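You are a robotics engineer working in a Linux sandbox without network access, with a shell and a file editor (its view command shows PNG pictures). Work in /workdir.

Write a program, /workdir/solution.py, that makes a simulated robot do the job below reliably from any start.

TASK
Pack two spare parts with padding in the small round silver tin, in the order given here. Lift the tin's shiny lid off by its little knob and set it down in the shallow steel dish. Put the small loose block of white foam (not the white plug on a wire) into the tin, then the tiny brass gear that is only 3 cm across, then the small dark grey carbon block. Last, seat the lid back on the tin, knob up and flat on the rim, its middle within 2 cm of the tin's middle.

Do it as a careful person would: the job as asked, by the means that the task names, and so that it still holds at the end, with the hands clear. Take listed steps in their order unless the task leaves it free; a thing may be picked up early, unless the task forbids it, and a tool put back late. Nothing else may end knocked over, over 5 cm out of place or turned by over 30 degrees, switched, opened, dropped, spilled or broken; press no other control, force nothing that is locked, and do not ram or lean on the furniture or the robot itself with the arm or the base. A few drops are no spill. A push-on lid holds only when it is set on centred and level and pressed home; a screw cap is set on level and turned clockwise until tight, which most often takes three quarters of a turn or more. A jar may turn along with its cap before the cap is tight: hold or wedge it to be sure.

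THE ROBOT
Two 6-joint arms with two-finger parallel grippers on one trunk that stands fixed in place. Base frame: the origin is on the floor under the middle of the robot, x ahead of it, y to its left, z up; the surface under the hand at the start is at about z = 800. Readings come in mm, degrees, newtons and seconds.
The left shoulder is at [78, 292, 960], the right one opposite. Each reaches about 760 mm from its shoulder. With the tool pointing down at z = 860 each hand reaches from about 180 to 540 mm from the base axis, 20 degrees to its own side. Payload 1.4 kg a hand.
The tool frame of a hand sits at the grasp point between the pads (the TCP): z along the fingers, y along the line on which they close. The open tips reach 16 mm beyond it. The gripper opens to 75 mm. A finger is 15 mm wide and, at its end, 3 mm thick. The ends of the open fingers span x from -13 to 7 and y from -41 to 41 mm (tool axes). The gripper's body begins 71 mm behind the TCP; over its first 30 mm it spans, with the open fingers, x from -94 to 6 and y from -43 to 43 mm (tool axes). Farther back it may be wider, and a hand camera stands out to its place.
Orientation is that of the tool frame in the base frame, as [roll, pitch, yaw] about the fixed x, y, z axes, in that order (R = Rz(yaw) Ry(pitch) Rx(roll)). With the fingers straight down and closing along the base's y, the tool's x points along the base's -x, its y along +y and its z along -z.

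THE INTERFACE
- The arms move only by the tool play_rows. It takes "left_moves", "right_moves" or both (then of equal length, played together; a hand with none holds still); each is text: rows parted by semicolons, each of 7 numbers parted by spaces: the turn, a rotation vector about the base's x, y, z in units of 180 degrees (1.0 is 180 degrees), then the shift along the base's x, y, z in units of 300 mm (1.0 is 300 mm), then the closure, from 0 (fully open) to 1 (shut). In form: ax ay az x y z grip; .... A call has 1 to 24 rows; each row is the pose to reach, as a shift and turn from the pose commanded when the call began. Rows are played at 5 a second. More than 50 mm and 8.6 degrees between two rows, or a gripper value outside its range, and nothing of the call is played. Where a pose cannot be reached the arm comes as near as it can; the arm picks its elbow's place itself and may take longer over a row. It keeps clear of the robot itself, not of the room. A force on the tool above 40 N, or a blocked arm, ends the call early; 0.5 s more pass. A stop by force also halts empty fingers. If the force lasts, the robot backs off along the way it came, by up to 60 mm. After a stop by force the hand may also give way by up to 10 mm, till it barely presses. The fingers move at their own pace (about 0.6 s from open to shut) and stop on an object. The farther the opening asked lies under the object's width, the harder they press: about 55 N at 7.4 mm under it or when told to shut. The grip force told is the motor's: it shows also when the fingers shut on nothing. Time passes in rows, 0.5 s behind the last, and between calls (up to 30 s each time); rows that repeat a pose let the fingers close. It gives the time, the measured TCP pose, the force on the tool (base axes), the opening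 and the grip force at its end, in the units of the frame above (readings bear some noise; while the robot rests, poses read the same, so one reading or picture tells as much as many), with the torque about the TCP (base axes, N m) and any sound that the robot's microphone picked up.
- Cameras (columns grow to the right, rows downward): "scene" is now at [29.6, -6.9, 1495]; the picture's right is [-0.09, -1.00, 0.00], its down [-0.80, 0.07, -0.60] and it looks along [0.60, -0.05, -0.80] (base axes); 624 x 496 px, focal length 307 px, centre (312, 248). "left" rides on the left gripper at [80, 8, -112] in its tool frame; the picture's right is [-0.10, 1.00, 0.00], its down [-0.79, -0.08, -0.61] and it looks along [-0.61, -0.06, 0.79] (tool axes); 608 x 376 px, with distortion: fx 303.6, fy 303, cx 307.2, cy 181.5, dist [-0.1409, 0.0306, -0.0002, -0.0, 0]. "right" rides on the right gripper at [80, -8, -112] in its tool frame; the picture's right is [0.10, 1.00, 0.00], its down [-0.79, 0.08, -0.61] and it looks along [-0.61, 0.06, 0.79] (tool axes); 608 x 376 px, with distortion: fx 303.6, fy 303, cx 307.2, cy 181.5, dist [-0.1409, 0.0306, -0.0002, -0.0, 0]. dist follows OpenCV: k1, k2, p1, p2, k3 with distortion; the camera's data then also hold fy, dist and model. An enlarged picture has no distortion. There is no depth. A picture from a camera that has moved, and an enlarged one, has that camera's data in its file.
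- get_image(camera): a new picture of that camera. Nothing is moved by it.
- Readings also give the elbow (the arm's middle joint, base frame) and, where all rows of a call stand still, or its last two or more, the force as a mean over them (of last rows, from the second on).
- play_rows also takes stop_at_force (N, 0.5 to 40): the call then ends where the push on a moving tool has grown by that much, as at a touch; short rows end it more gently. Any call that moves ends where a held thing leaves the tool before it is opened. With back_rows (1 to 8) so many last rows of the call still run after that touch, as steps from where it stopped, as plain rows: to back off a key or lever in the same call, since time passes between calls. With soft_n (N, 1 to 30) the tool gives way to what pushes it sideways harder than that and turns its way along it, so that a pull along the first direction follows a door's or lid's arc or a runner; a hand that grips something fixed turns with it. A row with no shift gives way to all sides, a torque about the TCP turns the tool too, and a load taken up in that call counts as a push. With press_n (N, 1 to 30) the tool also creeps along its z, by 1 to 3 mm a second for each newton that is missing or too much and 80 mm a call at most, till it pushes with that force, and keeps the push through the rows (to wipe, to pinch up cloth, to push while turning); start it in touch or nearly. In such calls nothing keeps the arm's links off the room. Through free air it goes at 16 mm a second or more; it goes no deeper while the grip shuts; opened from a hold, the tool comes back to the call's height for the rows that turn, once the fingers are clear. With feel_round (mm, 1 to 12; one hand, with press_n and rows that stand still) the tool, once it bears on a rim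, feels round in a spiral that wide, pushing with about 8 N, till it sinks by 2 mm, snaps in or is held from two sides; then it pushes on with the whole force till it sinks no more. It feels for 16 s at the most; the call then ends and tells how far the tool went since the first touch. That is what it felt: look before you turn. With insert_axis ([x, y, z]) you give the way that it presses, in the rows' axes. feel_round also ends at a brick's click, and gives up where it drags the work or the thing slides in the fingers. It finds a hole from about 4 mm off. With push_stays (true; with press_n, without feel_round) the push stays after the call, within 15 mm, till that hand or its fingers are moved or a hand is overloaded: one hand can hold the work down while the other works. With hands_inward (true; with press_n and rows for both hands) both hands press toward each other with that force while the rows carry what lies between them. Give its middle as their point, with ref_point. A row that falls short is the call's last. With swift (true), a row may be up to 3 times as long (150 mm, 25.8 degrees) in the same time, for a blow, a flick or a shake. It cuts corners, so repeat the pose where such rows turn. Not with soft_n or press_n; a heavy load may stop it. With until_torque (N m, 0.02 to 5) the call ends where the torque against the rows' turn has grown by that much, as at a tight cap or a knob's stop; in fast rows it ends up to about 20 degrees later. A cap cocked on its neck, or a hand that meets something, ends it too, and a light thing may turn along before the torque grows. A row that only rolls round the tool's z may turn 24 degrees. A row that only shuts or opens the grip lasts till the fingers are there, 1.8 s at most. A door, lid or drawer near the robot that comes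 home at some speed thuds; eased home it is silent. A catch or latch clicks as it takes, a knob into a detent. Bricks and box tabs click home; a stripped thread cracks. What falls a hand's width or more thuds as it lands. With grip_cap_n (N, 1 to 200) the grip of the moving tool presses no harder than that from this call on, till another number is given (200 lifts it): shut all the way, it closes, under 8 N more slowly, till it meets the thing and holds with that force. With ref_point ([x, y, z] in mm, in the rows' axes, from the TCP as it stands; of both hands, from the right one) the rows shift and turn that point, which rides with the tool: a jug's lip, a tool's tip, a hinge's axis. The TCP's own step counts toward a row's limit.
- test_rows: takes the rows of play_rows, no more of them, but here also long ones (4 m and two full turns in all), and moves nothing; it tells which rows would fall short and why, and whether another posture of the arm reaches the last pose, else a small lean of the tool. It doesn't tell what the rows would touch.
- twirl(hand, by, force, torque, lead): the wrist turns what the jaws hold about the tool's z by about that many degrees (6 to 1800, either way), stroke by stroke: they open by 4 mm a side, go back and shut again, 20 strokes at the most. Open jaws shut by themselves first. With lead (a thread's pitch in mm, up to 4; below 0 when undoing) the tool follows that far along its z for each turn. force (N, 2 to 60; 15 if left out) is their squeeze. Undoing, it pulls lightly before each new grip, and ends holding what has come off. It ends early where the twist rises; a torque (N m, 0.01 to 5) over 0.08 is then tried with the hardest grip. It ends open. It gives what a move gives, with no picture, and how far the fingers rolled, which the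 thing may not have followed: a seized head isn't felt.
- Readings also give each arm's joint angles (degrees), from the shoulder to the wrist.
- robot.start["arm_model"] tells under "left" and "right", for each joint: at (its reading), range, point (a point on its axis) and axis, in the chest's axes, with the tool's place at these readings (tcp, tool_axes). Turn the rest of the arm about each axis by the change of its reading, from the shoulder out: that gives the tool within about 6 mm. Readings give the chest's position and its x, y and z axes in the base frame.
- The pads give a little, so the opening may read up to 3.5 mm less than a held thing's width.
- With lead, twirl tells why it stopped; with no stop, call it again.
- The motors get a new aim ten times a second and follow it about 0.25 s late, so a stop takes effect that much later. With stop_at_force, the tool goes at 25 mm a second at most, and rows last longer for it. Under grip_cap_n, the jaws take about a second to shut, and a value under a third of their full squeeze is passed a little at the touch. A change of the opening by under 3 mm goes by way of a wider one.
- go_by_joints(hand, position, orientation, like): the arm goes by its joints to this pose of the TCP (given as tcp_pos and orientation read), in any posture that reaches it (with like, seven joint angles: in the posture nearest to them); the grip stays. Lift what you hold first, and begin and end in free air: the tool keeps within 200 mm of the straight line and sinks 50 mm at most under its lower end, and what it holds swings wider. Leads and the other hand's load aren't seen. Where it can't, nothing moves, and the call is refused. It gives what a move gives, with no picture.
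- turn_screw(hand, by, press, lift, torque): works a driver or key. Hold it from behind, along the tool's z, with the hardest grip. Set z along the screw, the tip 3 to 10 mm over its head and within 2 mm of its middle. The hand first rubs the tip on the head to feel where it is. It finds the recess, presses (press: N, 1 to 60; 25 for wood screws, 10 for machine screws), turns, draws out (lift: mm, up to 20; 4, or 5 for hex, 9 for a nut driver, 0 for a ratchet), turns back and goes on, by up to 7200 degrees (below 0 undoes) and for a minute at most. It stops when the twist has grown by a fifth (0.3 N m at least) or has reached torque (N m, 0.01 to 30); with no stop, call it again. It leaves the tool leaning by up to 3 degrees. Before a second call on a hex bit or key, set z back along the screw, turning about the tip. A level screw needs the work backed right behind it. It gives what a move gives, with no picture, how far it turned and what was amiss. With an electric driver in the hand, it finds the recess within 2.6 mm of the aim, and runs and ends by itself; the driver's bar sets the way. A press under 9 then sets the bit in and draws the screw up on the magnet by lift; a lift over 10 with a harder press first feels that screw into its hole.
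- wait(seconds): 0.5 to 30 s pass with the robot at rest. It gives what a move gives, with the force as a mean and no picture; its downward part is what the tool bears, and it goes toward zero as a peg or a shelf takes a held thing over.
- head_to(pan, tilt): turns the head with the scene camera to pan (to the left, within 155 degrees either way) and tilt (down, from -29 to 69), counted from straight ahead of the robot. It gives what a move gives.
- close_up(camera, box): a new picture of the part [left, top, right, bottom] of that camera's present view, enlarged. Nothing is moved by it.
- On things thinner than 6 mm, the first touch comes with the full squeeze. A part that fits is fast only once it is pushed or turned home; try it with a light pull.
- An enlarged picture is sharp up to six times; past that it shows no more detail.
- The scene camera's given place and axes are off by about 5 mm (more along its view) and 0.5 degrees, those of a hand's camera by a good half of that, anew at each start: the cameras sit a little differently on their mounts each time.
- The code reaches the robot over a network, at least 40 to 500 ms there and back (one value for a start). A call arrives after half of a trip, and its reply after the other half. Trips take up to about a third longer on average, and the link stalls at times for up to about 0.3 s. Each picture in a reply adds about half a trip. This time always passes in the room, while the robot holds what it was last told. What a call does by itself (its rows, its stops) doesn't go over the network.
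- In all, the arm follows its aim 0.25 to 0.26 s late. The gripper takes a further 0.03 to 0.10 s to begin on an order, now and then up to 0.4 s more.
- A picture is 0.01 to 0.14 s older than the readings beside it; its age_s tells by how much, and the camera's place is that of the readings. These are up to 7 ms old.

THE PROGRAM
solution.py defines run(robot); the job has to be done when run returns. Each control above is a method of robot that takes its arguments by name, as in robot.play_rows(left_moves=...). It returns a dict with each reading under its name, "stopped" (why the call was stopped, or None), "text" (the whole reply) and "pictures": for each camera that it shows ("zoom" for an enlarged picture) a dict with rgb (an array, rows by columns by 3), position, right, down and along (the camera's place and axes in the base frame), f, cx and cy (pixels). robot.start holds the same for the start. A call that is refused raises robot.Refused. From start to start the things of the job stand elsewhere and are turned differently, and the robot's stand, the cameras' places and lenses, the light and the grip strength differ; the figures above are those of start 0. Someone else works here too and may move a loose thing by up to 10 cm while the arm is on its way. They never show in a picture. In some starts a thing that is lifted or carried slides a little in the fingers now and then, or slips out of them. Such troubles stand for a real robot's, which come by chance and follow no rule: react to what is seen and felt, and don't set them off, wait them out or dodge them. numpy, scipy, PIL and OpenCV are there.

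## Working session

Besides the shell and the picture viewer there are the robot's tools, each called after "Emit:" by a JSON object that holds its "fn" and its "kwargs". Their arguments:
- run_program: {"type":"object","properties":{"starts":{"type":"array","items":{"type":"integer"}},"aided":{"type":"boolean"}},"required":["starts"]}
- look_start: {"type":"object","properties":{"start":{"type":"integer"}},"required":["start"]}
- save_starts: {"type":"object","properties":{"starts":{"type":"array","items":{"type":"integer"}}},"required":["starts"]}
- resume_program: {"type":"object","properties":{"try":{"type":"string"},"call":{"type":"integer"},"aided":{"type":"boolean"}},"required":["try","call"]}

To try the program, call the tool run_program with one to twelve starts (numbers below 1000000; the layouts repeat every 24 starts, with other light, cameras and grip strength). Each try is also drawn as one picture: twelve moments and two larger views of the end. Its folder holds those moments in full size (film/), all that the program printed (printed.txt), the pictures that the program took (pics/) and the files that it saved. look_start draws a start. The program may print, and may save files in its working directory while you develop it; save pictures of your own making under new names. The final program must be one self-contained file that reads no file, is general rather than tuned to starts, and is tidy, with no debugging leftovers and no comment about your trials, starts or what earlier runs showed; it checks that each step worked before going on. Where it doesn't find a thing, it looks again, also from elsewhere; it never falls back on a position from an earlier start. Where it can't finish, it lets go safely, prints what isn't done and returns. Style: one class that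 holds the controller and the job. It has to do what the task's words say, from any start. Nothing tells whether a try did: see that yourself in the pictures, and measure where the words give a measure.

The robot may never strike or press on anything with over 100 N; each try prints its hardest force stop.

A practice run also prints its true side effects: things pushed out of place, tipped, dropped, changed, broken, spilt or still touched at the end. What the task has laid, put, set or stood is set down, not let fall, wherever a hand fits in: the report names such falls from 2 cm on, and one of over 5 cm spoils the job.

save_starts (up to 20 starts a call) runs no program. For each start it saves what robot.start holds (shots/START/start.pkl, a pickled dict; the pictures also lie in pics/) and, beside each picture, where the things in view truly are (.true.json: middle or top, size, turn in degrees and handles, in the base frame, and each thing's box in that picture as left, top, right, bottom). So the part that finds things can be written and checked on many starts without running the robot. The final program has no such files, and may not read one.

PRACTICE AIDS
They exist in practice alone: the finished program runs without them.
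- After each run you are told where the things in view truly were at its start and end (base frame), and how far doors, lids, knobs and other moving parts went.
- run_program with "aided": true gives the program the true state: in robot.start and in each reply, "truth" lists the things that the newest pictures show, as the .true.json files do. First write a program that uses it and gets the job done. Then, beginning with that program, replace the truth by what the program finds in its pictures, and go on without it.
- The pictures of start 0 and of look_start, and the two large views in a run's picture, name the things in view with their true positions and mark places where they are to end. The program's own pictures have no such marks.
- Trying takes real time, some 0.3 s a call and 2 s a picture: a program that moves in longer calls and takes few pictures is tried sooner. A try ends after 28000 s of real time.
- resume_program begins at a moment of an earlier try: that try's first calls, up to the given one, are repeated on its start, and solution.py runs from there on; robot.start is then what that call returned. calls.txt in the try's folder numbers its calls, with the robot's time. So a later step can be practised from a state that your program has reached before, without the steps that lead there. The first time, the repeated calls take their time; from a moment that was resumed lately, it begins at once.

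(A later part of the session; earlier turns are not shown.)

Emit:
{"fn": "run_program", "kwargs": {"starts": [18,13,1,2,3,4,6,7], "aided": true}}

```text
start 18: the program ran to its end; ended at 436 s after 241 calls; force stops 0; side effects: none; picture: runs/014_start18/film.png
truly, at the start (base frame, mm): plug middle [460.0, -50.0, 853.0], turned 180.0 degrees; steel parts dish middle [582.0, -27.0, 821.0], turned -1.0 degrees; foam piece middle [425.0, -189.0, 809.0]; dross tin middle [460.0, -50.0, 820.0], turned 180.0 degrees; brass pinion middle [471.0, 159.0, 806.0], turned -117.0 degrees; carbon brush middle [526.0, 200.0, 804.0], turned 42.0 degrees; output shaft middle [446.0, -262.0, 850.0], turned to -0.0 degrees (shut -2.0, open 2.0); worm gearbox middle [466.0, -319.0, 859.0], turned -164.0 degrees; output shaft middle [619.0, -196.0, 850.0], turned to -0.0 degrees (shut -2.0, open 2.0); output shaft middle [568.0, -326.0, 850.0], turned to -0.0 degrees (shut -2.0, open 2.0); worm gearbox middle [625.0, -257.0, 859.0], turned -178.0 degrees
truly, at the end (base frame, mm): plug middle [580.0, -27.0, 827.0], turned 176.0 degrees; steel parts dish middle [582.0, -27.0, 821.0], turned -1.0 degrees; foam piece middle [471.0, -63.0, 813.0]; dross tin middle [464.0, -52.0, 820.0], turned 177.0 degrees; brass pinion middle [385.0, 146.0, 806.0], turned -101.0 degrees; carbon brush middle [526.0, 200.0, 804.0], turned 42.0 degrees; output shaft middle [446.0, -262.0, 850.0], turned to -0.0 degrees (shut -2.0, open 2.0); worm gearbox middle [466.0, -319.0, 859.0], turned -164.0 degrees; worm gearbox middle [463.0, -504.0, 859.0], turned -80.0 degrees; output shaft middle [382.0, -561.0, 850.0], turned to -0.0 degrees (shut -2.0, open 2.0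); output shaft middle [464.0, -507.0, 850.0], turned to 0.0 degrees (shut -2.0, open 2.0); output shaft middle [568.0, -326.0, 850.0], turned to -0.0 degrees (shut -2.0, open 2.0); worm gearbox middle [371.0, -621.0, 859.0], turned 166.0 degrees; worm gearbox middle [591.0, -383.0, 859.0], turned -162.0 degrees; worm gearbox middle [625.0, -257.0, 859.0], turned -178.0 degrees; output shaft middle [619.0, -196.0, 850.0], turned to -0.0 degrees (shut -2.0, open 2.0)
truly, parts that move: output shaft turns from -2 (shut) to 2 (open) degrees: -0 at the start, -0 to -0 on the way, -0 at the end; output shaft turns from -2 (shut) to 2 (open) degrees: -0 at the start, -0 to -0 on the way, -0 at the end; output shaft turns from -2 (shut) to 2 (open) degrees: -0 at the start, -0 to -0 on the way, -0 at the end; output shaft turns from -2 (shut) to 2 (open) degrees: -0 at the start, -0 to -0 on the way, -0 at the end; output shaft turns from -2 (shut) to 2 (open) degrees: 0 at the start, 0 to 0 on the way, 0 at the end; output shaft turns from -2 (shut) to 2 (open) degrees: -0 at the start, -0 to -0 on the way, -0 at the end
Setback: the dish is no longer where it was seen.
Setback: the tin is out of reach with this grip.
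Setback: the brass gear is no longer where it was seen.
Setback: the tin is out of reach with this grip.
Setback: the tin is out of reach with this grip.
Setback: the tin is out of reach with this grip.
Setback: the brass gear slipped out of the fingers.
Not done: the brass gear is not put in the tin.
Not done: the carbon block is not put in the tin.
Not done: the lid is not put on the tin.

start 13: the program ran to its end; ended at 301 s after 173 calls; force stops 0; side effects: none; picture: runs/014_start13/film.png
truly, at the start (base frame, mm): plug middle [360.0, 50.0, 853.0], turned -180.0 degrees; steel parts dish middle [500.0, 20.0, 821.0], turned 180.0 degrees; foam piece middle [325.0, -89.0, 809.0]; dross tin middle [360.0, 50.0, 820.0], turned -180.0 degrees; brass pinion middle [287.0, 225.0, 806.0], turned -135.0 degrees; carbon brush middle [447.0, 266.0, 804.0], turned -87.0 degrees; output shaft middle [364.0, -407.0, 850.0], turned to 0.0 degrees (shut -2.0, open 2.0); worm gearbox middle [363.0, -403.0, 859.0], turned -80.0 degrees; gear motor middle [395.0, -526.0, 922.0], turned -172.0 degrees; worm gearbox middle [491.0, -283.0, 859.0], turned -162.0 degrees; gear motor middle [512.0, -594.0, 922.0], turned -175.0 degrees; output shaft middle [282.0, -461.0, 850.0], turned to -0.0 degrees (shut -2.0, open 2.0); worm gearbox middle [271.0, -521.0, 859.0], turned 166.0 degrees; output shaft middle [469.0, -226.0, 850.0], turned to -0.0 degrees (shut -2.0, open 2.0); worm gearbox middle [636.0, -264.0, 859.0], turned -156.0 degrees; worm gearbox middle [367.0, -219.0, 859.0], turned -164.0 degrees
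truly, at the end (base frame, mm): plug middle [360.0, 52.0, 853.0], turned -180.0 degrees; steel parts dish middle [500.0, 20.0, 821.0], turned -180.0 degrees; foam piece middle [368.0, 67.0, 813.0]; dross tin middle [360.0, 51.0, 820.0], turned -178.0 degrees; brass pinion middle [352.0, 49.0, 810.0], turned -83.0 degrees; carbon brush middle [356.0, 43.0, 820.0], turned 33.0 degrees; worm gearbox middle [363.0, -403.0, 859.0], turned -80.0 degrees; output shaft middle [364.0, -407.0, 850.0], turned to 0.0 degrees (shut -2.0, open 2.0); output shaft middle [282.0, -461.0, 850.0], turned to -0.0 degrees (shut -2.0, open 2.0); worm gearbox middle [367.0, -219.0, 859.0], turned -164.0 degrees; worm gearbox middle [271.0, -521.0, 859.0], turned 166.0 degrees; output shaft middle [346.0, -162.0, 850.0], turned to -0.0 degrees (shut -2.0, open 2.0); gear motor middle [395.0, -526.0, 922.0], turned -172.0 degrees; worm gearbox middle [491.0, -283.0, 859.0], turned -162.0 degrees; output shaft middle [469.0, -226.0, 850.0], turned to -0.0 degrees (shut -2.0, open 2.0); worm gearbox middle [525.0, -157.0, 859.0], turned -178.0 degrees
truly, parts that move: output shaft turns from -2 (shut) to 2 (open) degrees: 0 at the start, 0 to 0 on the way, 0 at the end; output shaft turns from -2 (shut) to 2 (open) degrees: -0 at the start, -0 to -0 on the way, -0 at the end; output shaft turns from -2 (shut) to 2 (open) degrees: -0 at the start, -0 to -0 on the way, -0 at the end; output shaft turns from -2 (shut) to 2 (open) degrees: -0 at the start, -0 to -0 on the way, -0 at the end; output shaft turns from -2 (shut) to 2 (open) degrees: -0 at the start, -0 to -0 on the way, -0 at the end; output shaft turns from -2 (shut) to 2 (open) degrees: -0 at the start, -0 to -0 on the way, -0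 at the end; output shaft turns from -2 (shut) to 2 (open) degrees: -0 at the start, -0 to -0 on the way, -0 at the end
The foam, the gear and the carbon block are in the tin, and the lid is on.

start 1: the program ran to its end; ended at 294 s after 171 calls; force stops 0; side effects: none; picture: runs/014_start1/film.png
truly, at the start (base frame, mm): plug middle [410.0, -50.0, 853.0], turned 180.0 degrees; steel parts dish middle [550.0, -80.0, 821.0], turned 180.0 degrees; foam piece middle [375.0, -189.0, 809.0]; dross tin middle [410.0, -50.0, 820.0], turned 180.0 degrees; brass pinion middle [338.0, -30.0, 806.0], turned 153.0 degrees; carbon brush middle [508.0, 72.0, 804.0], turned 44.0 degrees; output shaft middle [396.0, -262.0, 850.0], turned to -0.0 degrees (shut -2.0, open 2.0); worm gearbox middle [416.0, -319.0, 859.0], turned -164.0 degrees; output shaft middle [569.0, -196.0, 850.0], turned to -0.0 degrees (shut -2.0, open 2.0); output shaft middle [518.0, -326.0, 850.0], turned to -0.0 degrees (shut -2.0, open 2.0); shaft sleeve middle [644.0, 297.0, 820.0], turned -71.0 degrees; worm gearbox middle [575.0, -257.0, 859.0], turned -178.0 degrees; shaft sleeve middle [645.0, 362.0, 820.0], turned -93.0 degrees; worm gearbox middle [541.0, -383.0, 859.0], turned -162.0 degrees; worm wheel middle [630.0, 510.0, 814.0], turned 180.0 degrees; white connector middle [626.0, -182.0, 808.0], turned -108.0 degrees
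truly, at the end (base frame, mm): plug middle [408.0, -52.0, 853.0], turned -179.0 degrees; steel parts dish middle [550.0, -80.0, 821.0], turned 180.0 degrees; foam piece middle [397.0, -60.0, 813.0]; dross tin middle [410.0, -51.0, 820.0], turned 180.0 degrees; carbon brush middle [414.0, -48.0, 823.0], turned 36.0 degrees; worm gearbox middle [416.0, -319.0, 859.0], turned -164.0 degrees; output shaft middle [396.0, -262.0, 850.0], turned to -0.0 degrees (shut -2.0, open 2.0); worm gearbox middle [413.0, -504.0, 859.0], turned -80.0 degrees; output shaft middle [414.0, -507.0, 850.0], turned to 0.0 degrees (shut -2.0, open 2.0); output shaft middle [332.0, -561.0, 850.0], turned to -0.0 degrees (shut -2.0, open 2.0); output shaft middle [518.0, -326.0, 850.0], turned to -0.0 degrees (shut -2.0, open 2.0); worm gearbox middle [541.0, -383.0, 859.0], turned -162.0 degrees; worm gearbox middle [321.0, -621.0, 859.0], turned 166.0 degrees; worm gearbox middle [575.0, -257.0, 859.0], turned -178.0 degrees; output shaft middle [569.0, -196.0, 850.0], turned to -0.0 degrees (shut -2.0, open 2.0); gear motor middle [444.0, -627.0, 922.0], turned -172.0 degrees
truly, parts that move: output shaft turns from -2 (shut) to 2 (open) degrees: -0 at the start, -0 to -0 on the way, -0 at the end; output shaft turns from -2 (shut) to 2 (open) degrees: -0 at the start, -0 to -0 on the way, -0 at the end; output shaft turns from -2 (shut) to 2 (open) degrees: -0 at the start, -0 to -0 on the way, -0 at the end; output shaft turns from -2 (shut) to 2 (open) degrees: 0 at the start, 0 to 0 on the way, 0 at the end; output shaft turns from -2 (shut) to 2 (open) degrees: -0 at the start, -0 to -0 on the way, -0 at the end; output shaft turns from -2 (shut) to 2 (open) degrees: -0 at the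 start, -0 to -0 on the way, -0 at the end; output shaft turns from -2 (shut) to 2 (open) degrees: -0 at the start, -0 to -0 on the way, -0 at the end
The foam, the gear and the carbon block are in the tin, and the lid is on.

start 2: the program ran to its end; ended at 349 s after 194 calls; force stops 0; side effects: none; picture: runs/014_start2/film.png
truly, at the start (base frame, mm): plug middle [410.0, 0.0, 853.0], turned 180.0 degrees; steel parts dish middle [550.0, -30.0, 821.0], turned 180.0 degrees; foam piece middle [375.0, -139.0, 809.0]; dross tin middle [410.0, 0.0, 820.0], turned 180.0 degrees; brass pinion middle [335.0, 29.0, 806.0], turned -172.0 degrees; carbon brush middle [392.0, 216.0, 804.0], turned 118.0 degrees; output shaft middle [396.0, -212.0, 850.0], turned to -0.0 degrees (shut -2.0, open 2.0); worm gearbox middle [416.0, -269.0, 859.0], turned -164.0 degrees; output shaft middle [518.0, -276.0, 850.0], turned to -0.0 degrees (shut -2.0, open 2.0); output shaft middle [569.0, -146.0, 850.0], turned to -0.0 degrees (shut -2.0, open 2.0); worm gearbox middle [575.0, -207.0, 859.0], turned -178.0 degrees; worm gearbox middle [541.0, -333.0, 859.0], turned -162.0 degrees; worm gearbox middle [413.0, -454.0, 859.0], turned -80.0 degrees; output shaft middle [414.0, -457.0, 850.0], turned to 0.0 degrees (shut -2.0, open 2.0); white connector middle [626.0, -132.0, 808.0], turned -108.0 degrees; output shaft middle [332.0, -511.0, 850.0], turned to -0.0 degrees (shut -2.0, open 2.0)
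truly, at the end (base frame, mm): plug middle [410.0, -5.0, 853.0], turned -176.0 degrees; steel parts dish middle [550.0, -30.0, 821.0], turned 180.0 degrees; foam piece middle [400.0, -13.0, 813.0]; dross tin middle [410.0, -4.0, 820.0], turned 177.0 degrees; brass pinion middle [419.0, 0.0, 810.0], turned -138.0 degrees; carbon brush middle [407.0, -1.0, 824.0], turned 135.0 degrees; worm gearbox middle [416.0, -269.0, 859.0], turned -164.0 degrees; output shaft middle [396.0, -212.0, 850.0], turned to -0.0 degrees (shut -2.0, open 2.0); worm gearbox middle [413.0, -454.0, 859.0], turned -80.0 degrees; output shaft middle [414.0, -457.0, 850.0], turned to 0.0 degrees (shut -2.0, open 2.0); output shaft middle [332.0, -511.0, 850.0], turned to -0.0 degrees (shut -2.0, open 2.0); worm gearbox middle [321.0, -571.0, 859.0], turned 166.0 degrees; output shaft middle [518.0, -276.0, 850.0], turned to -0.0 degrees (shut -2.0, open 2.0); worm gearbox middle [541.0, -333.0, 859.0], turned -162.0 degrees; gear motor middle [444.0, -577.0, 922.0], turned -172.0 degrees; worm gearbox middle [575.0, -207.0, 859.0], turned -178.0 degrees
truly, parts that move: output shaft turns from -2 (shut) to 2 (open) degrees: -0 at the start, -0 to -0 on the way, -0 at the end; output shaft turns from -2 (shut) to 2 (open) degrees: -0 at the start, -0 to -0 on the way, -0 at the end; output shaft turns from -2 (shut) to 2 (open) degrees: -0 at the start, -0 to -0 on the way, -0 at the end; output shaft turns from -2 (shut) to 2 (open) degrees: 0 at the start, 0 to 0 on the way, 0 at the end; output shaft turns from -2 (shut) to 2 (open) degrees: -0 at the start, -0 to -0 on the way, -0 at the end; output shaft turns from -2 (shut) to 2 (open) degrees: -0 at the start, -0 to -0 on the way,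 -0 at the end; output shaft turns from -2 (shut) to 2 (open) degrees: -0 at the start, -0 to -0 on the way, -0 at the end
Setback: the lid slipped out of the fingers.
The foam, the gear and the carbon block are in the tin, and the lid is on.

start 3: the program ran to its end; ended at 318 s after 142 calls; force stops 0; side effects: none; picture: runs/014_start3/film.png
truly, at the start (base frame, mm): plug middle [410.0, 0.0, 853.0], turned 180.0 degrees; steel parts dish middle [550.0, -30.0, 821.0], turned 180.0 degrees; foam piece middle [375.0, -139.0, 809.0]; dross tin middle [410.0, 0.0, 820.0], turned 180.0 degrees; brass pinion middle [459.0, 160.0, 806.0], turned -142.0 degrees; carbon brush middle [532.0, 177.0, 804.0], turned 172.0 degrees; output shaft middle [396.0, -212.0, 850.0], turned to -0.0 degrees (shut -2.0, open 2.0); worm gearbox middle [416.0, -269.0, 859.0], turned -164.0 degrees; output shaft middle [569.0, -146.0, 850.0], turned to -0.0 degrees (shut -2.0, open 2.0); output shaft middle [518.0, -276.0, 850.0], turned to -0.0 degrees (shut -2.0, open 2.0); worm gearbox middle [575.0, -207.0, 859.0], turned -178.0 degrees; worm gearbox middle [541.0, -333.0, 859.0], turned -162.0 degrees; worm gearbox middle [413.0, -454.0, 859.0], turned -80.0 degrees; white connector middle [626.0, -132.0, 808.0], turned -108.0 degrees; output shaft middle [414.0, -457.0, 850.0], turned to 0.0 degrees (shut -2.0, open 2.0)
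truly, at the end (base frame, mm): plug middle [410.0, 0.0, 853.0], turned 180.0 degrees; steel parts dish middle [550.0, -30.0, 821.0], turned 180.0 degrees; foam piece middle [375.0, -139.0, 809.0]; dross tin middle [410.0, 0.0, 820.0], turned 180.0 degrees; brass pinion middle [459.0, 160.0, 806.0], turned -142.0 degrees; carbon brush middle [532.0, 177.0, 804.0], turned 172.0 degrees; worm gearbox middle [416.0, -269.0, 859.0], turned -164.0 degrees; output shaft middle [396.0, -212.0, 850.0], turned to -0.0 degrees (shut -2.0, open 2.0); worm gearbox middle [413.0, -454.0, 859.0], turned -80.0 degrees; output shaft middle [332.0, -511.0, 850.0], turned to -0.0 degrees (shut -2.0, open 2.0); output shaft middle [414.0, -457.0, 850.0], turned to 0.0 degrees (shut -2.0, open 2.0); worm gearbox middle [321.0, -571.0, 859.0], turned 166.0 degrees; output shaft middle [518.0, -276.0, 850.0], turned to -0.0 degrees (shut -2.0, open 2.0); worm gearbox middle [541.0, -333.0, 859.0], turned -162.0 degrees; gear motor middle [444.0, -577.0, 922.0], turned -172.0 degrees; worm gearbox middle [575.0, -207.0, 859.0], turned -178.0 degrees
truly, parts that move: output shaft turns from -2 (shut) to 2 (open) degrees: -0 at the start, -0 to -0 on the way, -0 at the end; output shaft turns from -2 (shut) to 2 (open) degrees: -0 at the start, -0 to -0 on the way, -0 at the end; output shaft turns from -2 (shut) to 2 (open) degrees: -0 at the start, -0 to -0 on the way, -0 at the end; output shaft turns from -2 (shut) to 2 (open) degrees: 0 at the start, 0 to 0 on the way, 0 at the end; output shaft turns from -2 (shut) to 2 (open) degrees: -0 at the start, -0 to -0 on the way, -0 at the end; output shaft turns from -2 (shut) to 2 (open) degrees: -0 at the start, -0 to -0 on the way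, -0 at the end; output shaft turns from -2 (shut) to 2 (open) degrees: -0 at the start, -0 to -0 on the way, -0 at the end
Setback: the lid is no longer where it was seen.
Setback: the lid is no longer where it was seen.
Setback: the lid is no longer where it was seen.
Setback: the lid is no longer where it was seen.
Setback: the lid is no longer where it was seen.
Setback: the lid is no longer where it was seen.
Not done: the lid is not put in the dish.
Not done: the foam block is not put in the tin.
Not done: the brass gear is not put in the tin.
Not done: the carbon block is not put in the tin.
Not done: the lid is not put on the tin.

start 4: the program ran to its end; ended at 319 s after 180 calls; force stops 0; side effects: none; picture: runs/014_start4/film.png
truly, at the start (base frame, mm): plug middle [410.0, 0.0, 853.0], turned 180.0 degrees; steel parts dish middle [550.0, -30.0, 821.0], turned 180.0 degrees; foam piece middle [375.0, -139.0, 809.0]; dross tin middle [410.0, 0.0, 820.0], turned 180.0 degrees; brass pinion middle [450.0, 169.0, 806.0], turned 133.0 degrees; carbon brush middle [523.0, 71.0, 804.0], turned 0.0 degrees; output shaft middle [396.0, -212.0, 850.0], turned to -0.0 degrees (shut -2.0, open 2.0); worm gearbox middle [416.0, -269.0, 859.0], turned -164.0 degrees; output shaft middle [569.0, -146.0, 850.0], turned to -0.0 degrees (shut -2.0, open 2.0); worm gearbox middle [575.0, -207.0, 859.0], turned -178.0 degrees; shaft sleeve middle [644.0, 347.0, 820.0], turned -71.0 degrees; worm gearbox middle [541.0, -333.0, 859.0], turned -162.0 degrees; worm gearbox middle [413.0, -454.0, 859.0], turned -80.0 degrees; shaft sleeve middle [645.0, 412.0, 820.0], turned -93.0 degrees; output shaft middle [414.0, -457.0, 850.0], turned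 to 0.0 degrees (shut -2.0, open 2.0); output shaft middle [332.0, -511.0, 850.0], turned to -0.0 degrees (shut -2.0, open 2.0)
truly, at the end (base frame, mm): plug middle [409.0, -3.0, 853.0], turned -180.0 degrees; steel parts dish middle [550.0, -30.0, 821.0], turned 180.0 degrees; foam piece middle [398.0, -10.0, 813.0]; dross tin middle [411.0, 0.0, 820.0], turned 180.0 degrees; brass pinion middle [416.0, 5.0, 810.0], turned 174.0 degrees; carbon brush middle [411.0, -1.0, 820.0], turned -44.0 degrees; worm gearbox middle [416.0, -269.0, 859.0], turned -164.0 degrees; worm gearbox middle [413.0, -454.0, 859.0], turned -80.0 degrees; output shaft middle [396.0, -212.0, 850.0], turned to -0.0 degrees (shut -2.0, open 2.0); output shaft middle [332.0, -511.0, 850.0], turned to -0.0 degrees (shut -2.0, open 2.0); output shaft middle [414.0, -457.0, 850.0], turned to 0.0 degrees (shut -2.0, open 2.0); worm gearbox middle [321.0, -571.0, 859.0], turned 166.0 degrees; output shaft middle [518.0, -276.0, 850.0], turned to -0.0 degrees (shut -2.0, open 2.0); worm gearbox middle [541.0, -333.0, 859.0], turned -162.0 degrees; gear motor middle [444.0, -577.0, 922.0], turned -172.0 degrees; worm gearbox middle [575.0, -207.0, 859.0], turned -178.0 degrees
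truly, parts that move: output shaft turns from -2 (shut) to 2 (open) degrees: -0 at the start, -0 to -0 on the way, -0 at the end; output shaft turns from -2 (shut) to 2 (open) degrees: -0 at the start, -0 to -0 on the way, -0 at the end; output shaft turns from -2 (shut) to 2 (open) degrees: 0 at the start, 0 to 0 on the way, 0 at the end; output shaft turns from -2 (shut) to 2 (open) degrees: -0 at the start, -0 to -0 on the way, -0 at the end; output shaft turns from -2 (shut) to 2 (open) degrees: -0 at the start, -0 to -0 on the way, -0 at the end; output shaft turns from -2 (shut) to 2 (open) degrees: -0 at the start, -0 to -0 on the way, -0 at the end; output shaft turns from -2 (shut) to 2 (open) degrees: -0 at the start, -0 to -0 on the way, -0 at the end
Setback: the brass gear is no longer where it was seen.
The foam, the gear and the carbon block are in the tin, and the lid is on.

start 6: the program ran to its end; ended at 236 s after 110 calls; force stops 0; side effects: none; picture: runs/014_start6/film.png
truly, at the start (base frame, mm): plug middle [410.0, 0.0, 853.0], turned 180.0 degrees; steel parts dish middle [550.0, -30.0, 821.0], turned 180.0 degrees; foam piece middle [375.0, -139.0, 809.0]; dross tin middle [410.0, 0.0, 820.0], turned 180.0 degrees; brass pinion middle [415.0, 91.0, 806.0], turned -178.0 degrees; carbon brush middle [585.0, 82.0, 804.0], turned 10.0 degrees; output shaft middle [396.0, -212.0, 850.0], turned to -0.0 degrees (shut -2.0, open 2.0); worm gearbox middle [416.0, -269.0, 859.0], turned -164.0 degrees; output shaft middle [569.0, -146.0, 850.0], turned to -0.0 degrees (shut -2.0, open 2.0); output shaft middle [518.0, -276.0, 850.0], turned to -0.0 degrees (shut -2.0, open 2.0); worm gearbox middle [575.0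, -207.0, 859.0], turned -178.0 degrees; worm gearbox middle [541.0, -333.0, 859.0], turned -162.0 degrees; worm gearbox middle [413.0, -454.0, 859.0], turned -80.0 degrees; output shaft middle [414.0, -457.0, 850.0], turned to 0.0 degrees (shut -2.0, open 2.0); white connector middle [626.0, -132.0, 808.0], turned -108.0 degrees
truly, at the end (base frame, mm): plug middle [411.0, -2.0, 853.0], turned -177.0 degrees; steel parts dish middle [550.0, -30.0, 821.0], turned 180.0 degrees; foam piece middle [375.0, -139.0, 809.0]; dross tin middle [410.0, 0.0, 820.0], turned -180.0 degrees; brass pinion middle [415.0, 91.0, 806.0], turned -178.0 degrees; carbon brush middle [585.0, 82.0, 804.0], turned 10.0 degrees; worm gearbox middle [416.0, -269.0, 859.0], turned -164.0 degrees; worm gearbox middle [413.0, -454.0, 859.0], turned -80.0 degrees; output shaft middle [396.0, -212.0, 850.0], turned to -0.0 degrees (shut -2.0, open 2.0); output shaft middle [332.0, -511.0, 850.0], turned to -0.0 degrees (shut -2.0, open 2.0); output shaft middle [414.0, -457.0, 850.0], turned to 0.0 degrees (shut -2.0, open 2.0); worm gearbox middle [321.0, -571.0, 859.0], turned 166.0 degrees; output shaft middle [518.0, -276.0, 850.0], turned to -0.0 degrees (shut -2.0, open 2.0); worm gearbox middle [541.0, -333.0, 859.0], turned -162.0 degrees; gear motor middle [444.0, -577.0, 922.0], turned -172.0 degrees; worm gearbox middle [575.0, -207.0, 859.0], turned -178.0 degrees
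truly, parts that move: output shaft turns from -2 (shut) to 2 (open) degrees: -0 at the start, -0 to -0 on the way, -0 at the end; output shaft turns from -2 (shut) to 2 (open) degrees: -0 at the start, -0 to -0 on the way, -0 at the end; output shaft turns from -2 (shut) to 2 (open) degrees: -0 at the start, -0 to -0 on the way, -0 at the end; output shaft turns from -2 (shut) to 2 (open) degrees: 0 at the start, 0 to 0 on the way, 0 at the end; output shaft turns from -2 (shut) to 2 (open) degrees: -0 at the start, -0 to -0 on the way, -0 at the end; output shaft turns from -2 (shut) to 2 (open) degrees: -0 at the start, -0 to -0 on the way, -0 at the end; output shaft turns from -2 (shut) to 2 (open) degrees: -0 at the start, -0 to -0 on the way, -0 at the end
Setback: the dish is no longer where it was seen.
Setback: the dish is no longer where it was seen.
Setback: the dish is no longer where it was seen.
Setback: the dish is no longer where it was seen.
Setback: the dish is no longer where it was seen.
Setback: the dish is no longer where it was seen.
Not done: the lid is not put in the dish.
Not done: the foam block is not put in the tin.
Not done: the brass gear is not put in the tin.
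Not done: the carbon block is not put in the tin.
Not done: the lid is not put on the tin.

start 7: the program ran to its end; ended at 321 s after 169 calls; force stops 0; side effects: none; picture: runs/014_start7/film.png
truly, at the start (base frame, mm): plug middle [410.0, -50.0, 853.0], turned 180.0 degrees; steel parts dish middle [550.0, -80.0, 821.0], turned 180.0 degrees; foam piece middle [375.0, -189.0, 809.0]; dross tin middle [410.0, -50.0, 820.0], turned 180.0 degrees; brass pinion middle [408.0, 68.0, 806.0], turned 43.0 degrees; carbon brush middle [520.0, 45.0, 804.0], turned 33.0 degrees; output shaft middle [396.0, -262.0, 850.0], turned to -0.0 degrees (shut -2.0, open 2.0); worm gearbox middle [416.0, -319.0, 859.0], turned -164.0 degrees; output shaft middle [569.0, -196.0, 850.0], turned to -0.0 degrees (shut -2.0, open 2.0); worm gearbox middle [575.0, -257.0, 859.0], turned -178.0 degrees; worm gearbox middle [541.0, -383.0, 859.0], turned -162.0 degrees; worm gearbox middle [413.0, -504.0, 859.0], turned -80.0 degrees; shaft sleeve middle [644.0, 297.0, 820.0], turned -71.0 degrees; output shaft middle [414.0, -507.0, 850.0], turned to 0.0 degrees (shut -2.0, open 2.0); shaft sleeve middle [645.0, 362.0, 820.0], turned -93.0 degrees; white connector middle [626.0, -182.0, 808.0], turned -108.0 degrees
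truly, at the end (base frame, mm): plug middle [409.0, -50.0, 853.0], turned 179.0 degrees; steel parts dish middle [550.0, -80.0, 821.0], turned 180.0 degrees; foam piece middle [400.0, -61.0, 813.0]; dross tin middle [410.0, -50.0, 820.0], turned 180.0 degrees; brass pinion middle [423.0, -48.0, 810.0], turned 98.0 degrees; carbon brush middle [419.0, -47.0, 823.0], turned 34.0 degrees; output shaft middle [396.0, -262.0, 850.0], turned to -0.0 degrees (shut -2.0, open 2.0); worm gearbox middle [416.0, -319.0, 859.0], turned -164.0 degrees; worm gearbox middle [413.0, -504.0, 859.0], turned -80.0 degrees; output shaft middle [414.0, -507.0, 850.0], turned to 0.0 degrees (shut -2.0, open 2.0); output shaft middle [332.0, -561.0, 850.0], turned to -0.0 degrees (shut -2.0, open 2.0); output shaft middle [518.0, -326.0, 850.0], turned to -0.0 degrees (shut -2.0, open 2.0); worm gearbox middle [541.0, -383.0, 859.0], turned -162.0 degrees; worm gearbox middle [321.0, -621.0, 859.0], turned 166.0 degrees; worm gearbox middle [575.0, -257.0, 859.0], turned -178.0 degrees; output shaft middle [569.0, -196.0, 850.0], turned to -0.0 degrees (shut -2.0, open 2.0)
truly, parts that move: output shaft turns from -2 (shut) to 2 (open) degrees: -0 at the start, -0 to -0 on the way, -0 at the end; output shaft turns from -2 (shut) to 2 (open) degrees: -0 at the start, -0 to -0 on the way, -0 at the end; output shaft turns from -2 (shut) to 2 (open) degrees: 0 at the start, 0 to 0 on the way, 0 at the end; output shaft turns from -2 (shut) to 2 (open) degrees: -0 at the start, -0 to -0 on the way, -0 at the end; output shaft turns from -2 (shut) to 2 (open) degrees: -0 at the start, -0 to -0 on the way, -0 at the end; output shaft turns from -2 (shut) to 2 (open) degrees: -0 at the start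, -0 to -0 on the way, -0 at the end
The foam, the gear and the carbon block are in the tin, and the lid is on.
```

```bash
cd /workdir && wc -l core.py && sed -n 1,420p core.py
```

```text
889 core.py
"""Packs a foam block, a brass gear and a carbon block into the round tin and shuts it."""
from itertools import product
from types import SimpleNamespace as Record

import cv2
import numpy as np
from scipy.optimize import least_squares
from scipy.spatial.transform import Rotation

BENCH = 800.0
AREA = np.array([[210.0, -330.0], [750.0, 390.0]])
UP = np.array([0.0, 0.0, 1.0])
SIDES = {"left": 1, "right": -1}

FULL_OPENING = 75.0
GRIP_POINT = np.array([-1.0, 0.0, 10.0])
UPRIGHT_PITCH = 22.0
JOINTS = [0, 1, 3, 4, 5, 6]
JOINT_MARGIN = np.array([3.0, 3.0, 26.0, 3.0, 3.0, 3.0])
STEADY_ELBOW = 50.0
FRICTION_LAG = np.array([0.3, 0.8, 0.7, 0.35, 0.1, 0.55])

TIN = Record(name="tin", length=65.0, width=65.0, height=40.0, round=True, floor=4.0, rim=40.0, least=0.19)
DISH = Record(name="dish", length=149.0, width=149.0, height=42.0, round=True, floor=14.0, rim=42.0, least=0.15)
LID = Record(name="lid", length=67.0, width=67.0, height=27.0, round=True, rim=2.0, grip=19.0, tips=7.5, force=40,
             least=0.14)
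FOAM = Record(name="foam block", length=32.0, width=15.0, height=17.0, round=False, tips=4.5, least=0.5,
              tone=(-4.0, 1.0, 0.0))
GEAR = Record(name="brass gear", length=28.5, width=28.5, height=12.0, round=True, grip=29.0, tips=3.5, force=25,
              least=0.5, tone=(0.0, 0.0, 1.5))
CARBON = Record(name="carbon block", length=22.0, width=14.0, height=9.0, round=False, tips=1.0, force=20,
                least=0.45, tone=(-5.0, -1.2, 0.0))
CARBON_LEAD = np.array([[28.0, -4.0, 5.0], [28.0, 4.0, 5.0]])
PARTS = (FOAM, GEAR, CARBON)
STEPS = ((LID, DISH), (FOAM, TIN), (GEAR, TIN), (CARBON, TIN), (LID, TIN))
CARRY_HEIGHT = 68.0
ATTEMPTS = 6


class Setback(Exception):
    """A step did not work out as it should."""


def turn(*degrees):
    return Rotation.from_rotvec(degrees, degrees=True).as_matrix()


def turn_of(matrix):
    return Rotation.from_matrix(matrix).as_rotvec(degrees=True)


def attitude(heading, pitch, lean=0.0):
    return turn(0, 0, heading) @ turn(lean, 0, 0) @ turn(0, -pitch, 0) @ np.diag([-1.0, 1.0, -1.0])


def toward(heading):
    return turn(0, 0, heading)[:, 0]


def bearing(vector):
    return np.degrees(np.arctan2(vector[1], vector[0]))


def wrap(angle, period=360.0):
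    return (angle + period / 2) % period - period / 2


def apart(a, b):
    return np.linalg.norm(np.asarray(a)[..., :2] - np.asarray(b)[..., :2], axis=-1)


def level(point, z):
    return np.array([point[0], point[1], z])


def circle(radius, count=48):
    angles = np.linspace(0, 2 * np.pi, count, endpoint=False)
    return radius * np.c_[np.cos(angles), np.sin(angles), np.zeros(count)]


def lattice(*axes):
    return np.stack(np.meshgrid(*axes, indexing="ij"), axis=-1).astype(float)


def span(half, step):
    return np.arange(-round(half / step), round(half / step) + 1) * step


def blur(image, sigma):
    return cv2.GaussianBlur(np.asarray(image, np.float32), (0, 0), sigma)


def disc(radius):
    return cv2.getStructuringElement(cv2.MORPH_ELLIPSE, (2 * int(radius) + 1,) * 2)


def peaks(scores, least, radius):
    tops = np.argwhere((scores >= cv2.dilate(scores, np.ones((2 * radius + 1,) * 2, np.uint8))) & (scores > least))
    kept = []
    for top in sorted(map(tuple, tops), key=lambda index: -scores[index]):
        if all(apart(top, other) > radius for other in kept):
            kept.append(top)
    return kept


def cheapest(options, surcharge):
    best, least = None, np.inf
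    for option in sorted(options, key=lambda option: option.cost):
        if option.cost >= least:
            break
        option.cost += surcharge(option)
        if option.cost < least:
            best, least = option, option.cost
    return best


def project(view, points):
    local = (points - view.place) @ view.axes
    flat = local[..., :2] / np.maximum(local[..., 2:], 1e-3)
    r2 = np.minimum((flat ** 2).sum(-1, keepdims=True), 3.0)
    return view.centre + view.focal * flat * (1 + view.bend[0] * r2 + view.bend[1] * r2 ** 2)


def sample(image, pixels):
    pixels = pixels.astype(np.float32)
    return cv2.remap(image, pixels[..., 0], pixels[..., 1], cv2.INTER_LINEAR)


def onto_plane(eye, rays, z):
    return eye + rays * (z - eye[2]) / rays[..., 2:]


def finger_thickness(depth):
    return 2.2 + 0.16 * depth + 0.21 * np.maximum(depth - 30, 0)


def finger_outline(opening):
    outlines = []
    for side in (-1, 1):
        outer = [(6, opening / 2 + finger_thickness(d), 16 - d) for d in np.linspace(28, 2, 12)]
        end = [(5, opening / 2 + 1.1, 16)] + [(x, opening / 2, 16) for x in (2, -1.5, -5)]
        back = [(-5 - 0.95 * d, opening / 2, 16 - d) for d in np.linspace(2, 22, 8)]
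        outlines.append(np.array(outer + end + back) * [1, side, 1])
    return np.array(outlines)


def hand_points(opening):
    fingers = [(x, side * (opening / 2 + share * finger_thickness(d)), 16 - d)
               for d in np.r_[0:42:2, 42:88:6] for x in np.linspace(6, -5 - 0.95 * d, 2 + d // 10)
               for side in (-1, 1) for share in (0, 1)]
    body = lattice(np.linspace(-94, 6, 6), np.linspace(-45, 45, 5), [-71, -101]).reshape(-1, 3)
    camera = lattice([35, 62, 80, 98], [-24, 0, 24], [-96, -128]).reshape(-1, 3)
    wrist = np.concatenate([circle(36, 8) + [-44, 0, z] for z in (-130, -170, -210)])
    return np.concatenate([fingers, body, camera, wrist])


def corners_of(thing):
    if thing.round:
        return np.concatenate([circle(thing.width / 2, 24) + UP * z for z in (0, thing.height)])
    return lattice((-0.5, 0, 0.5), (-0.5, 0.5), (0, 1)).reshape(-1, 3) * [thing.length, thing.width, thing.height]


def gaps_to(points, spot):
    local = (points - spot.at) @ turn(0, 0, spot.heading)
    thing = spot.thing
    if thing in (TIN, DISH):
        beside = np.abs(apart(local, 0 * UP) - thing.width / 2 + 1) - 1
    elif thing.round:
        beside = apart(local, 0 * UP) - thing.width / 2
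    else:
        beside = (np.abs(local[..., :2]) - [thing.length / 2, thing.width / 2]).max(-1)
    gaps = np.stack([beside, local[..., 2] - thing.height])
    return np.linalg.norm(np.maximum(gaps, 0), axis=0) + np.minimum(gaps.max(0), 0)


class Packer:
    def __init__(self, robot):
        self.robot = robot
        self.readings = dict(robot.start)
        self.arms = {name: self.make_arm(name) for name in SIDES}
        self.cast = {name: self.colour_cast(picture["rgb"]) for name, picture in robot.start["pictures"].items()}
        self.grid = lattice(np.arange(*AREA[:, 0]), np.arange(*AREA[:, 1]), [BENCH])[:, :, 0]
        self.scene = self.pattern = self.clutter = None
        self.seen, self.last_seen, self.lookalikes = {}, {}, {}
        self.handled, self.packed, self.tin_picture = [], [], None

    # ------------------------------------------------------------------ kinematics

    def make_arm(self, name):
        model = self.robot.start["arm_model"][name]
        chest = np.array(self.readings["chest position"])
        chest_axes = np.array(self.readings["chest axes"]).T
        axes = np.array(model["axis"])[JOINTS] @ chest_axes.T
        arm = Record(name=name, zero=np.array(model["at"])[JOINTS], limits=np.array(model["range"])[JOINTS].T,
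                     axes=axes / np.linalg.norm(axes, axis=1, keepdims=True),
                     points=np.array(model["point"])[JOINTS] @ chest_axes.T + chest,
                     tcp=chest_axes @ model["tcp"] + chest, tool=chest_axes @ np.array(model["tool_axes"]).T,
                     lag=np.c_[np.zeros(6), FRICTION_LAG], doubt=FRICTION_LAG[:, None, None] ** 2 * np.eye(2) / 10,
                     shift=np.zeros(3), twist=np.eye(3),
                     mount=None, calibrated=False, closure=0.0, load=None, parked=False)
        arm.aim = self.read_pose(arm)
        return arm

    @staticmethod
    def forward(arm, joints):
        rotation, origin, axes, points = np.eye(3), np.zeros(3), [], []
        steps = Rotation.from_rotvec(arm.axes * (joints - arm.zero)[:, None], degrees=True).as_matrix()
        for axis, point, step in zip(arm.axes, arm.points, steps):
            axes.append(rotation @ axis)
            points.append(rotation @ point + origin)
            origin = origin + rotation @ (point - step @ point)
            rotation = rotation @ step
        tcp = rotation @ arm.tcp + origin
        return tcp, rotation @ arm.tool, np.r_[np.radians(np.cross(axes, tcp - np.array(points))).T, np.array(axes).T]

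    def inverse(self, arm, position, rotation, guess, margin=JOINT_MARGIN):
        weights = np.array([1, 1, 1, 0.3, 0.3, 0.3])

        def miss(joints):
            tcp, tool, _ = self.forward(arm, joints)
            return weights * np.r_[tcp - position, turn_of(tool @ rotation.T)]

        low, high = arm.limits[0] + margin, arm.limits[1] - margin
        fit = least_squares(miss, np.clip(guess, low + 0.01, high - 0.01), bounds=(low, high), max_nfev=40, xtol=1e-5,
                            jac=lambda joints: weights[:, None] * self.forward(arm, joints)[2])
        return fit.x, np.linalg.norm(fit.fun / weights)

    def read_pose(self, arm):
        angles = self.readings[arm.name + "_orientation"]
        return np.array(self.readings[arm.name + "_tcp_pos"]), Rotation.from_euler("xyz", angles, True).as_matrix()

    def read_joints(self, arm):
        return self.inverse(arm, *self.read_pose(arm), np.array(self.readings[arm.name + "_joint angles"])[JOINTS], -5)[0]

    def pose(self, arm):
        position, rotation = self.read_pose(arm)
        rotation = rotation @ arm.twist
        return position + arm.shift + rotation @ GRIP_POINT, rotation

    def joints_for(self, arm, point, rotation, margin=JOINT_MARGIN):
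        radial = bearing(point - arm.points[0])
        roll = wrap(bearing(-rotation[:, 0]) - radial)
        guess = [-SIDES[arm.name] * radial, 35, 80, 45, 90, SIDES[arm.name] * roll]
        return self.inverse(arm, point - rotation @ GRIP_POINT - arm.shift, rotation @ arm.twist.T, guess, margin)

    # ------------------------------------------------------------------ motion

    def call(self, control, **arguments):
        try:
            reply = getattr(self.robot, control)(**arguments)
        except self.robot.Refused as refusal:
            raise Setback(f"{control} was refused: {refusal}") from refusal
        self.readings.update(reply)
        return reply

    def play(self, arm, poses, **options):
        for first in range(0, len(poses), 24):
            batch = poses[first:first + 24]
            rows = [np.r_[turn_of(rotation @ arm.aim[1].T) / 180, (position - arm.aim[0]) / 300, arm.closure]
                    for position, rotation in batch]
            text = "; ".join(" ".join(f"{value:.5f}" for value in row) for row in rows)
            reply = self.call("play_rows", **{arm.name + "_moves": text}, **options)
            arm.aim = batch[-1]
            if reply["stopped"] or "out of reach" in reply["text"]:
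                arm.aim = self.read_pose(arm)
            if arm.load and not self.holds(arm, arm.load.thing):
                lost, arm.load = arm.load.thing, None
                raise Setback(f"the {lost.name} slipped out of the fingers")
            if reply["stopped"] and "left the tool" in reply["stopped"]:
                return False
            if reply["stopped"]:
                raise Setback(f"the {arm.name} arm was stopped: {reply['stopped']}")
        return True

    def path(self, arm, start, end, pace):
        (origin, before, _), (goal, after, _) = self.forward(arm, start), self.forward(arm, end)
        count = 1 + int(max(np.linalg.norm(goal - origin) / pace, np.linalg.norm(turn_of(after @ before.T)) / 5,
                            np.abs(end - start).max() / 7))
        poses, previous, last = [], start, arm.aim
        for share in np.arange(1, count + 1) / count:
            blend = start + share * (end - start)
            joints = self.inverse(arm, origin + share * (goal - origin), self.forward(arm, blend)[1], blend)[0]
            way = np.clip((joints - previous) / 0.12, -1, 1)
            order = joints + arm.lag[:, 0] + way * arm.lag[:, 1]
            position, tool, _ = self.forward(arm, np.clip(order, arm.limits[0] + 1, arm.limits[1] - 1))
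            swing = turn_of(tool @ last[1].T)
            parts = 1 + int(max(np.linalg.norm(position - last[0]) / min(1.6 * pace, 45), np.linalg.norm(swing) / 8))
            poses += [(last[0] + (position - last[0]) * k / parts, turn(*swing * k / parts) @ last[1])
                      for k in range(1, parts + 1)]
            previous, last = joints, (position, tool)
        return poses + poses[-1:], way

    def move(self, arm, point, rotation, pace=22.0, touching=False):
        arm.parked, end = False, self.joints_for(arm, point, rotation)[0]
        for _ in range(12):
            distance = np.linalg.norm(point - self.pose(arm)[0])
            poses, way = self.path(arm, self.read_joints(arm), end, pace)
            if self.play(arm, poses):
                short = end - self.read_joints(arm)
                if not touching and np.abs(short).max() < 2:
                    self.learn_lag(arm, way, short, distance)
                return
        raise Setback(f"the {arm.name} arm keeps being stopped")

    @staticmethod
    def learn_lag(arm, way, short, distance):
        arm.doubt[:, 0, 0] += FRICTION_LAG ** 2 * (0.01 + distance / 1000)
        mix = np.c_[np.ones(6), way]
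        spread = np.einsum("jab,jb->ja", arm.doubt, mix)
        gain = spread * (np.abs(way[:, None]) == 1) / ((mix * spread).sum(1, keepdims=True) + 0.01)
        arm.lag = np.clip(arm.lag + gain * np.clip(short, -1, 1)[:, None], [-1.5, 0], [1.5, 1.5])
        arm.doubt -= gain[:, :, None] * spread[:, None, :]

    def settle(self, arm, point, rotation, slack=4.0, pace=12.0):
        for _ in range(5):
            self.move(arm, point, rotation, pace)
            miss, pace = self.pose(arm)[0] - point, 3.0
            if np.linalg.norm(miss[:2]) < 2.2 and abs(miss[2]) < slack:
                return
        if np.linalg.norm(miss) > 8:
            raise Setback(f"the {arm.name} hand does not get to its place")

    def opening(self, arm):
        return self.readings[arm.name + "_opening"]

    def holds(self, arm, thing):
        return self.opening(arm) > 4 and self.readings[arm.name + "_finger_force"] > (0.9 if thing is FOAM else 4)

    def set_opening(self, arm, opening, **options):
        arm.closure = float(np.clip(1 - opening / FULL_OPENING, 0, 1))
        for _ in range(2):
            if self.play(arm, [arm.aim] * (6 if opening == 0 else 2), **options):
                return

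    def rise(self, arm, z, pace=22.0):
        point, rotation = self.pose(arm)
        if point[2] < z - 3:
            self.move(arm, level(point, z), rotation, pace)

    @staticmethod
    def overhead(arm, point):
        shoulder = arm.points[0]
        return level(shoulder + (point - shoulder) * min(370 / apart(point, shoulder), 1), BENCH + 175)

    def park(self, arm):
        if not arm.parked:
            self.rise(arm, BENCH + 78)
            point, rotation = self.pose(arm)
            if point[2] < BENCH + 160:
                self.move(arm, self.overhead(arm, point), rotation)
            self.move(arm, np.array([280.0, 340 * SIDES[arm.name], BENCH + 235]), attitude(0, 15), pace=35)
            arm.parked = True

    def travel(self, arm, point, rotation):
        for other in self.arms.values():
            if other is not arm:
                self.park(other)
        if self.pose(arm)[0][2] > BENCH + 140:
            self.move(arm, self.overhead(arm, point), rotation, pace=35)
        else:
            self.rise(arm, BENCH + 90)
            self.move(arm, level(point, max(point[2], BENCH + 90)), rotation, pace=16)
        self.move(arm, point, rotation, pace=16)

    # ------------------------------------------------------------------ pictures

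    @staticmethod
    def colour_cast(rgb):
        logs = np.log(blur(rgb, 2) + 6).reshape(-1, 3)
        tint = logs - logs.mean(1, keepdims=True)
        grey = (np.abs(tint[:, 1]) < 0.06) & (np.abs(tint[:, 0] - tint[:, 2]) < 0.22) & (logs.mean(1) > 3.3)
        return np.median(tint[grey & (logs.max(1) < 5.5)], axis=0)

    def make_view(self, picture, camera):
        logs = np.log(picture["rgb"].astype(np.float32) + 6) - self.cast[camera]
        red, green, blue = cv2.split(blur(logs, 0.8))
        axes = Rotation.from_matrix(np.c_[picture["right"], picture["down"], picture["along"]]).as_matrix()
        bend = picture.get("dist")
        return Record(place=np.array(picture["position"], float), axes=axes, logs=logs,
                      focal=np.array([picture["f"], picture.get("fy", picture["f"])]),
                      centre=np.array([picture["cx"], picture["cy"]]) - 0.5, bend=(0, 0) if bend is None else bend,
                      tones=cv2.merge([green - (red + blue) / 2, (red + green + blue) / 3, red - blue]),
                      bench=np.float32((green - (red + blue) / 2 > 0.06) & (green > red + 0.03) & (green > blue)))

    def survey(self):
        for arm in self.arms.values():
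            self.park(arm)
        self.call("head_to", pan=3, tilt=58)
        whole = self.call("get_image", camera="scene")["pictures"]["scene"]
        rows, columns = whole["rgb"].shape[:2]
        size = np.array([1, rows / columns]) * min(0.55 * whole["f"], columns / 2)
        picture = dict(whole, f=whole["f"] * columns / size[0], cx=columns, cy=rows,
                       rgb=np.zeros((2 * rows, 2 * columns, 3), np.uint8))
        for corner in lattice([-1, 0], [-1, 0]).reshape(-1, 2):
            low = np.maximum(np.floor([whole["cx"], whole["cy"]] + corner * size - 2), 0)
            high = np.minimum(np.ceil(low + size + 4), [columns, rows])
            tile = self.call("close_up", camera="scene", box=[int(v) for v in (*low, *high)])["pictures"]["zoom"]
            scale = picture["f"] / tile["f"]
            warp = np.c_[scale * np.eye(2), np.array([columns, rows]) - 0.5 - scale * (np.array([tile["cx"], tile["cy"]]) - 0.5)]
            cv2.warpAffine(tile["rgb"], warp, (2 * columns, 2 * rows), picture["rgb"], borderMode=cv2.BORDER_TRANSPARENT)
        self.scene = self.make_view(picture, "scene")
        self.pattern = self.bench_pattern(self.scene)
        return self.scene

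    def bench_pattern(self, view):
        pixels = project(view, self.grid)
        inner = cv2.erode(view.bench, disc(2), borderValue=0)
        mask = (sample(inner, pixels) > 0.99).astype(np.float32)
        light = sample(view.logs.mean(2), pixels) * mask

        def local_mean(image, sigma):
            return blur(image, sigma) / np.maximum(blur(mask, sigma), 1e-3)

        detail = (local_mean(light, 1) - local_mean(light, 5)) * mask
        return detail / (np.sqrt(local_mean(detail ** 2, 5)) + 0.004), mask

    def match_bench(self, view, radius, half=16):
        detail, mask = self.bench_pattern(view)
        usable = (cv2.blur(mask, (2 * half,) * 2) > 0.7) & (cv2.blur(self.pattern[1], (2 * half,) * 2) > 0.6)
        usable &= apart(self.grid, view.place) < 2.6 * (view.place[2] - BENCH)
```

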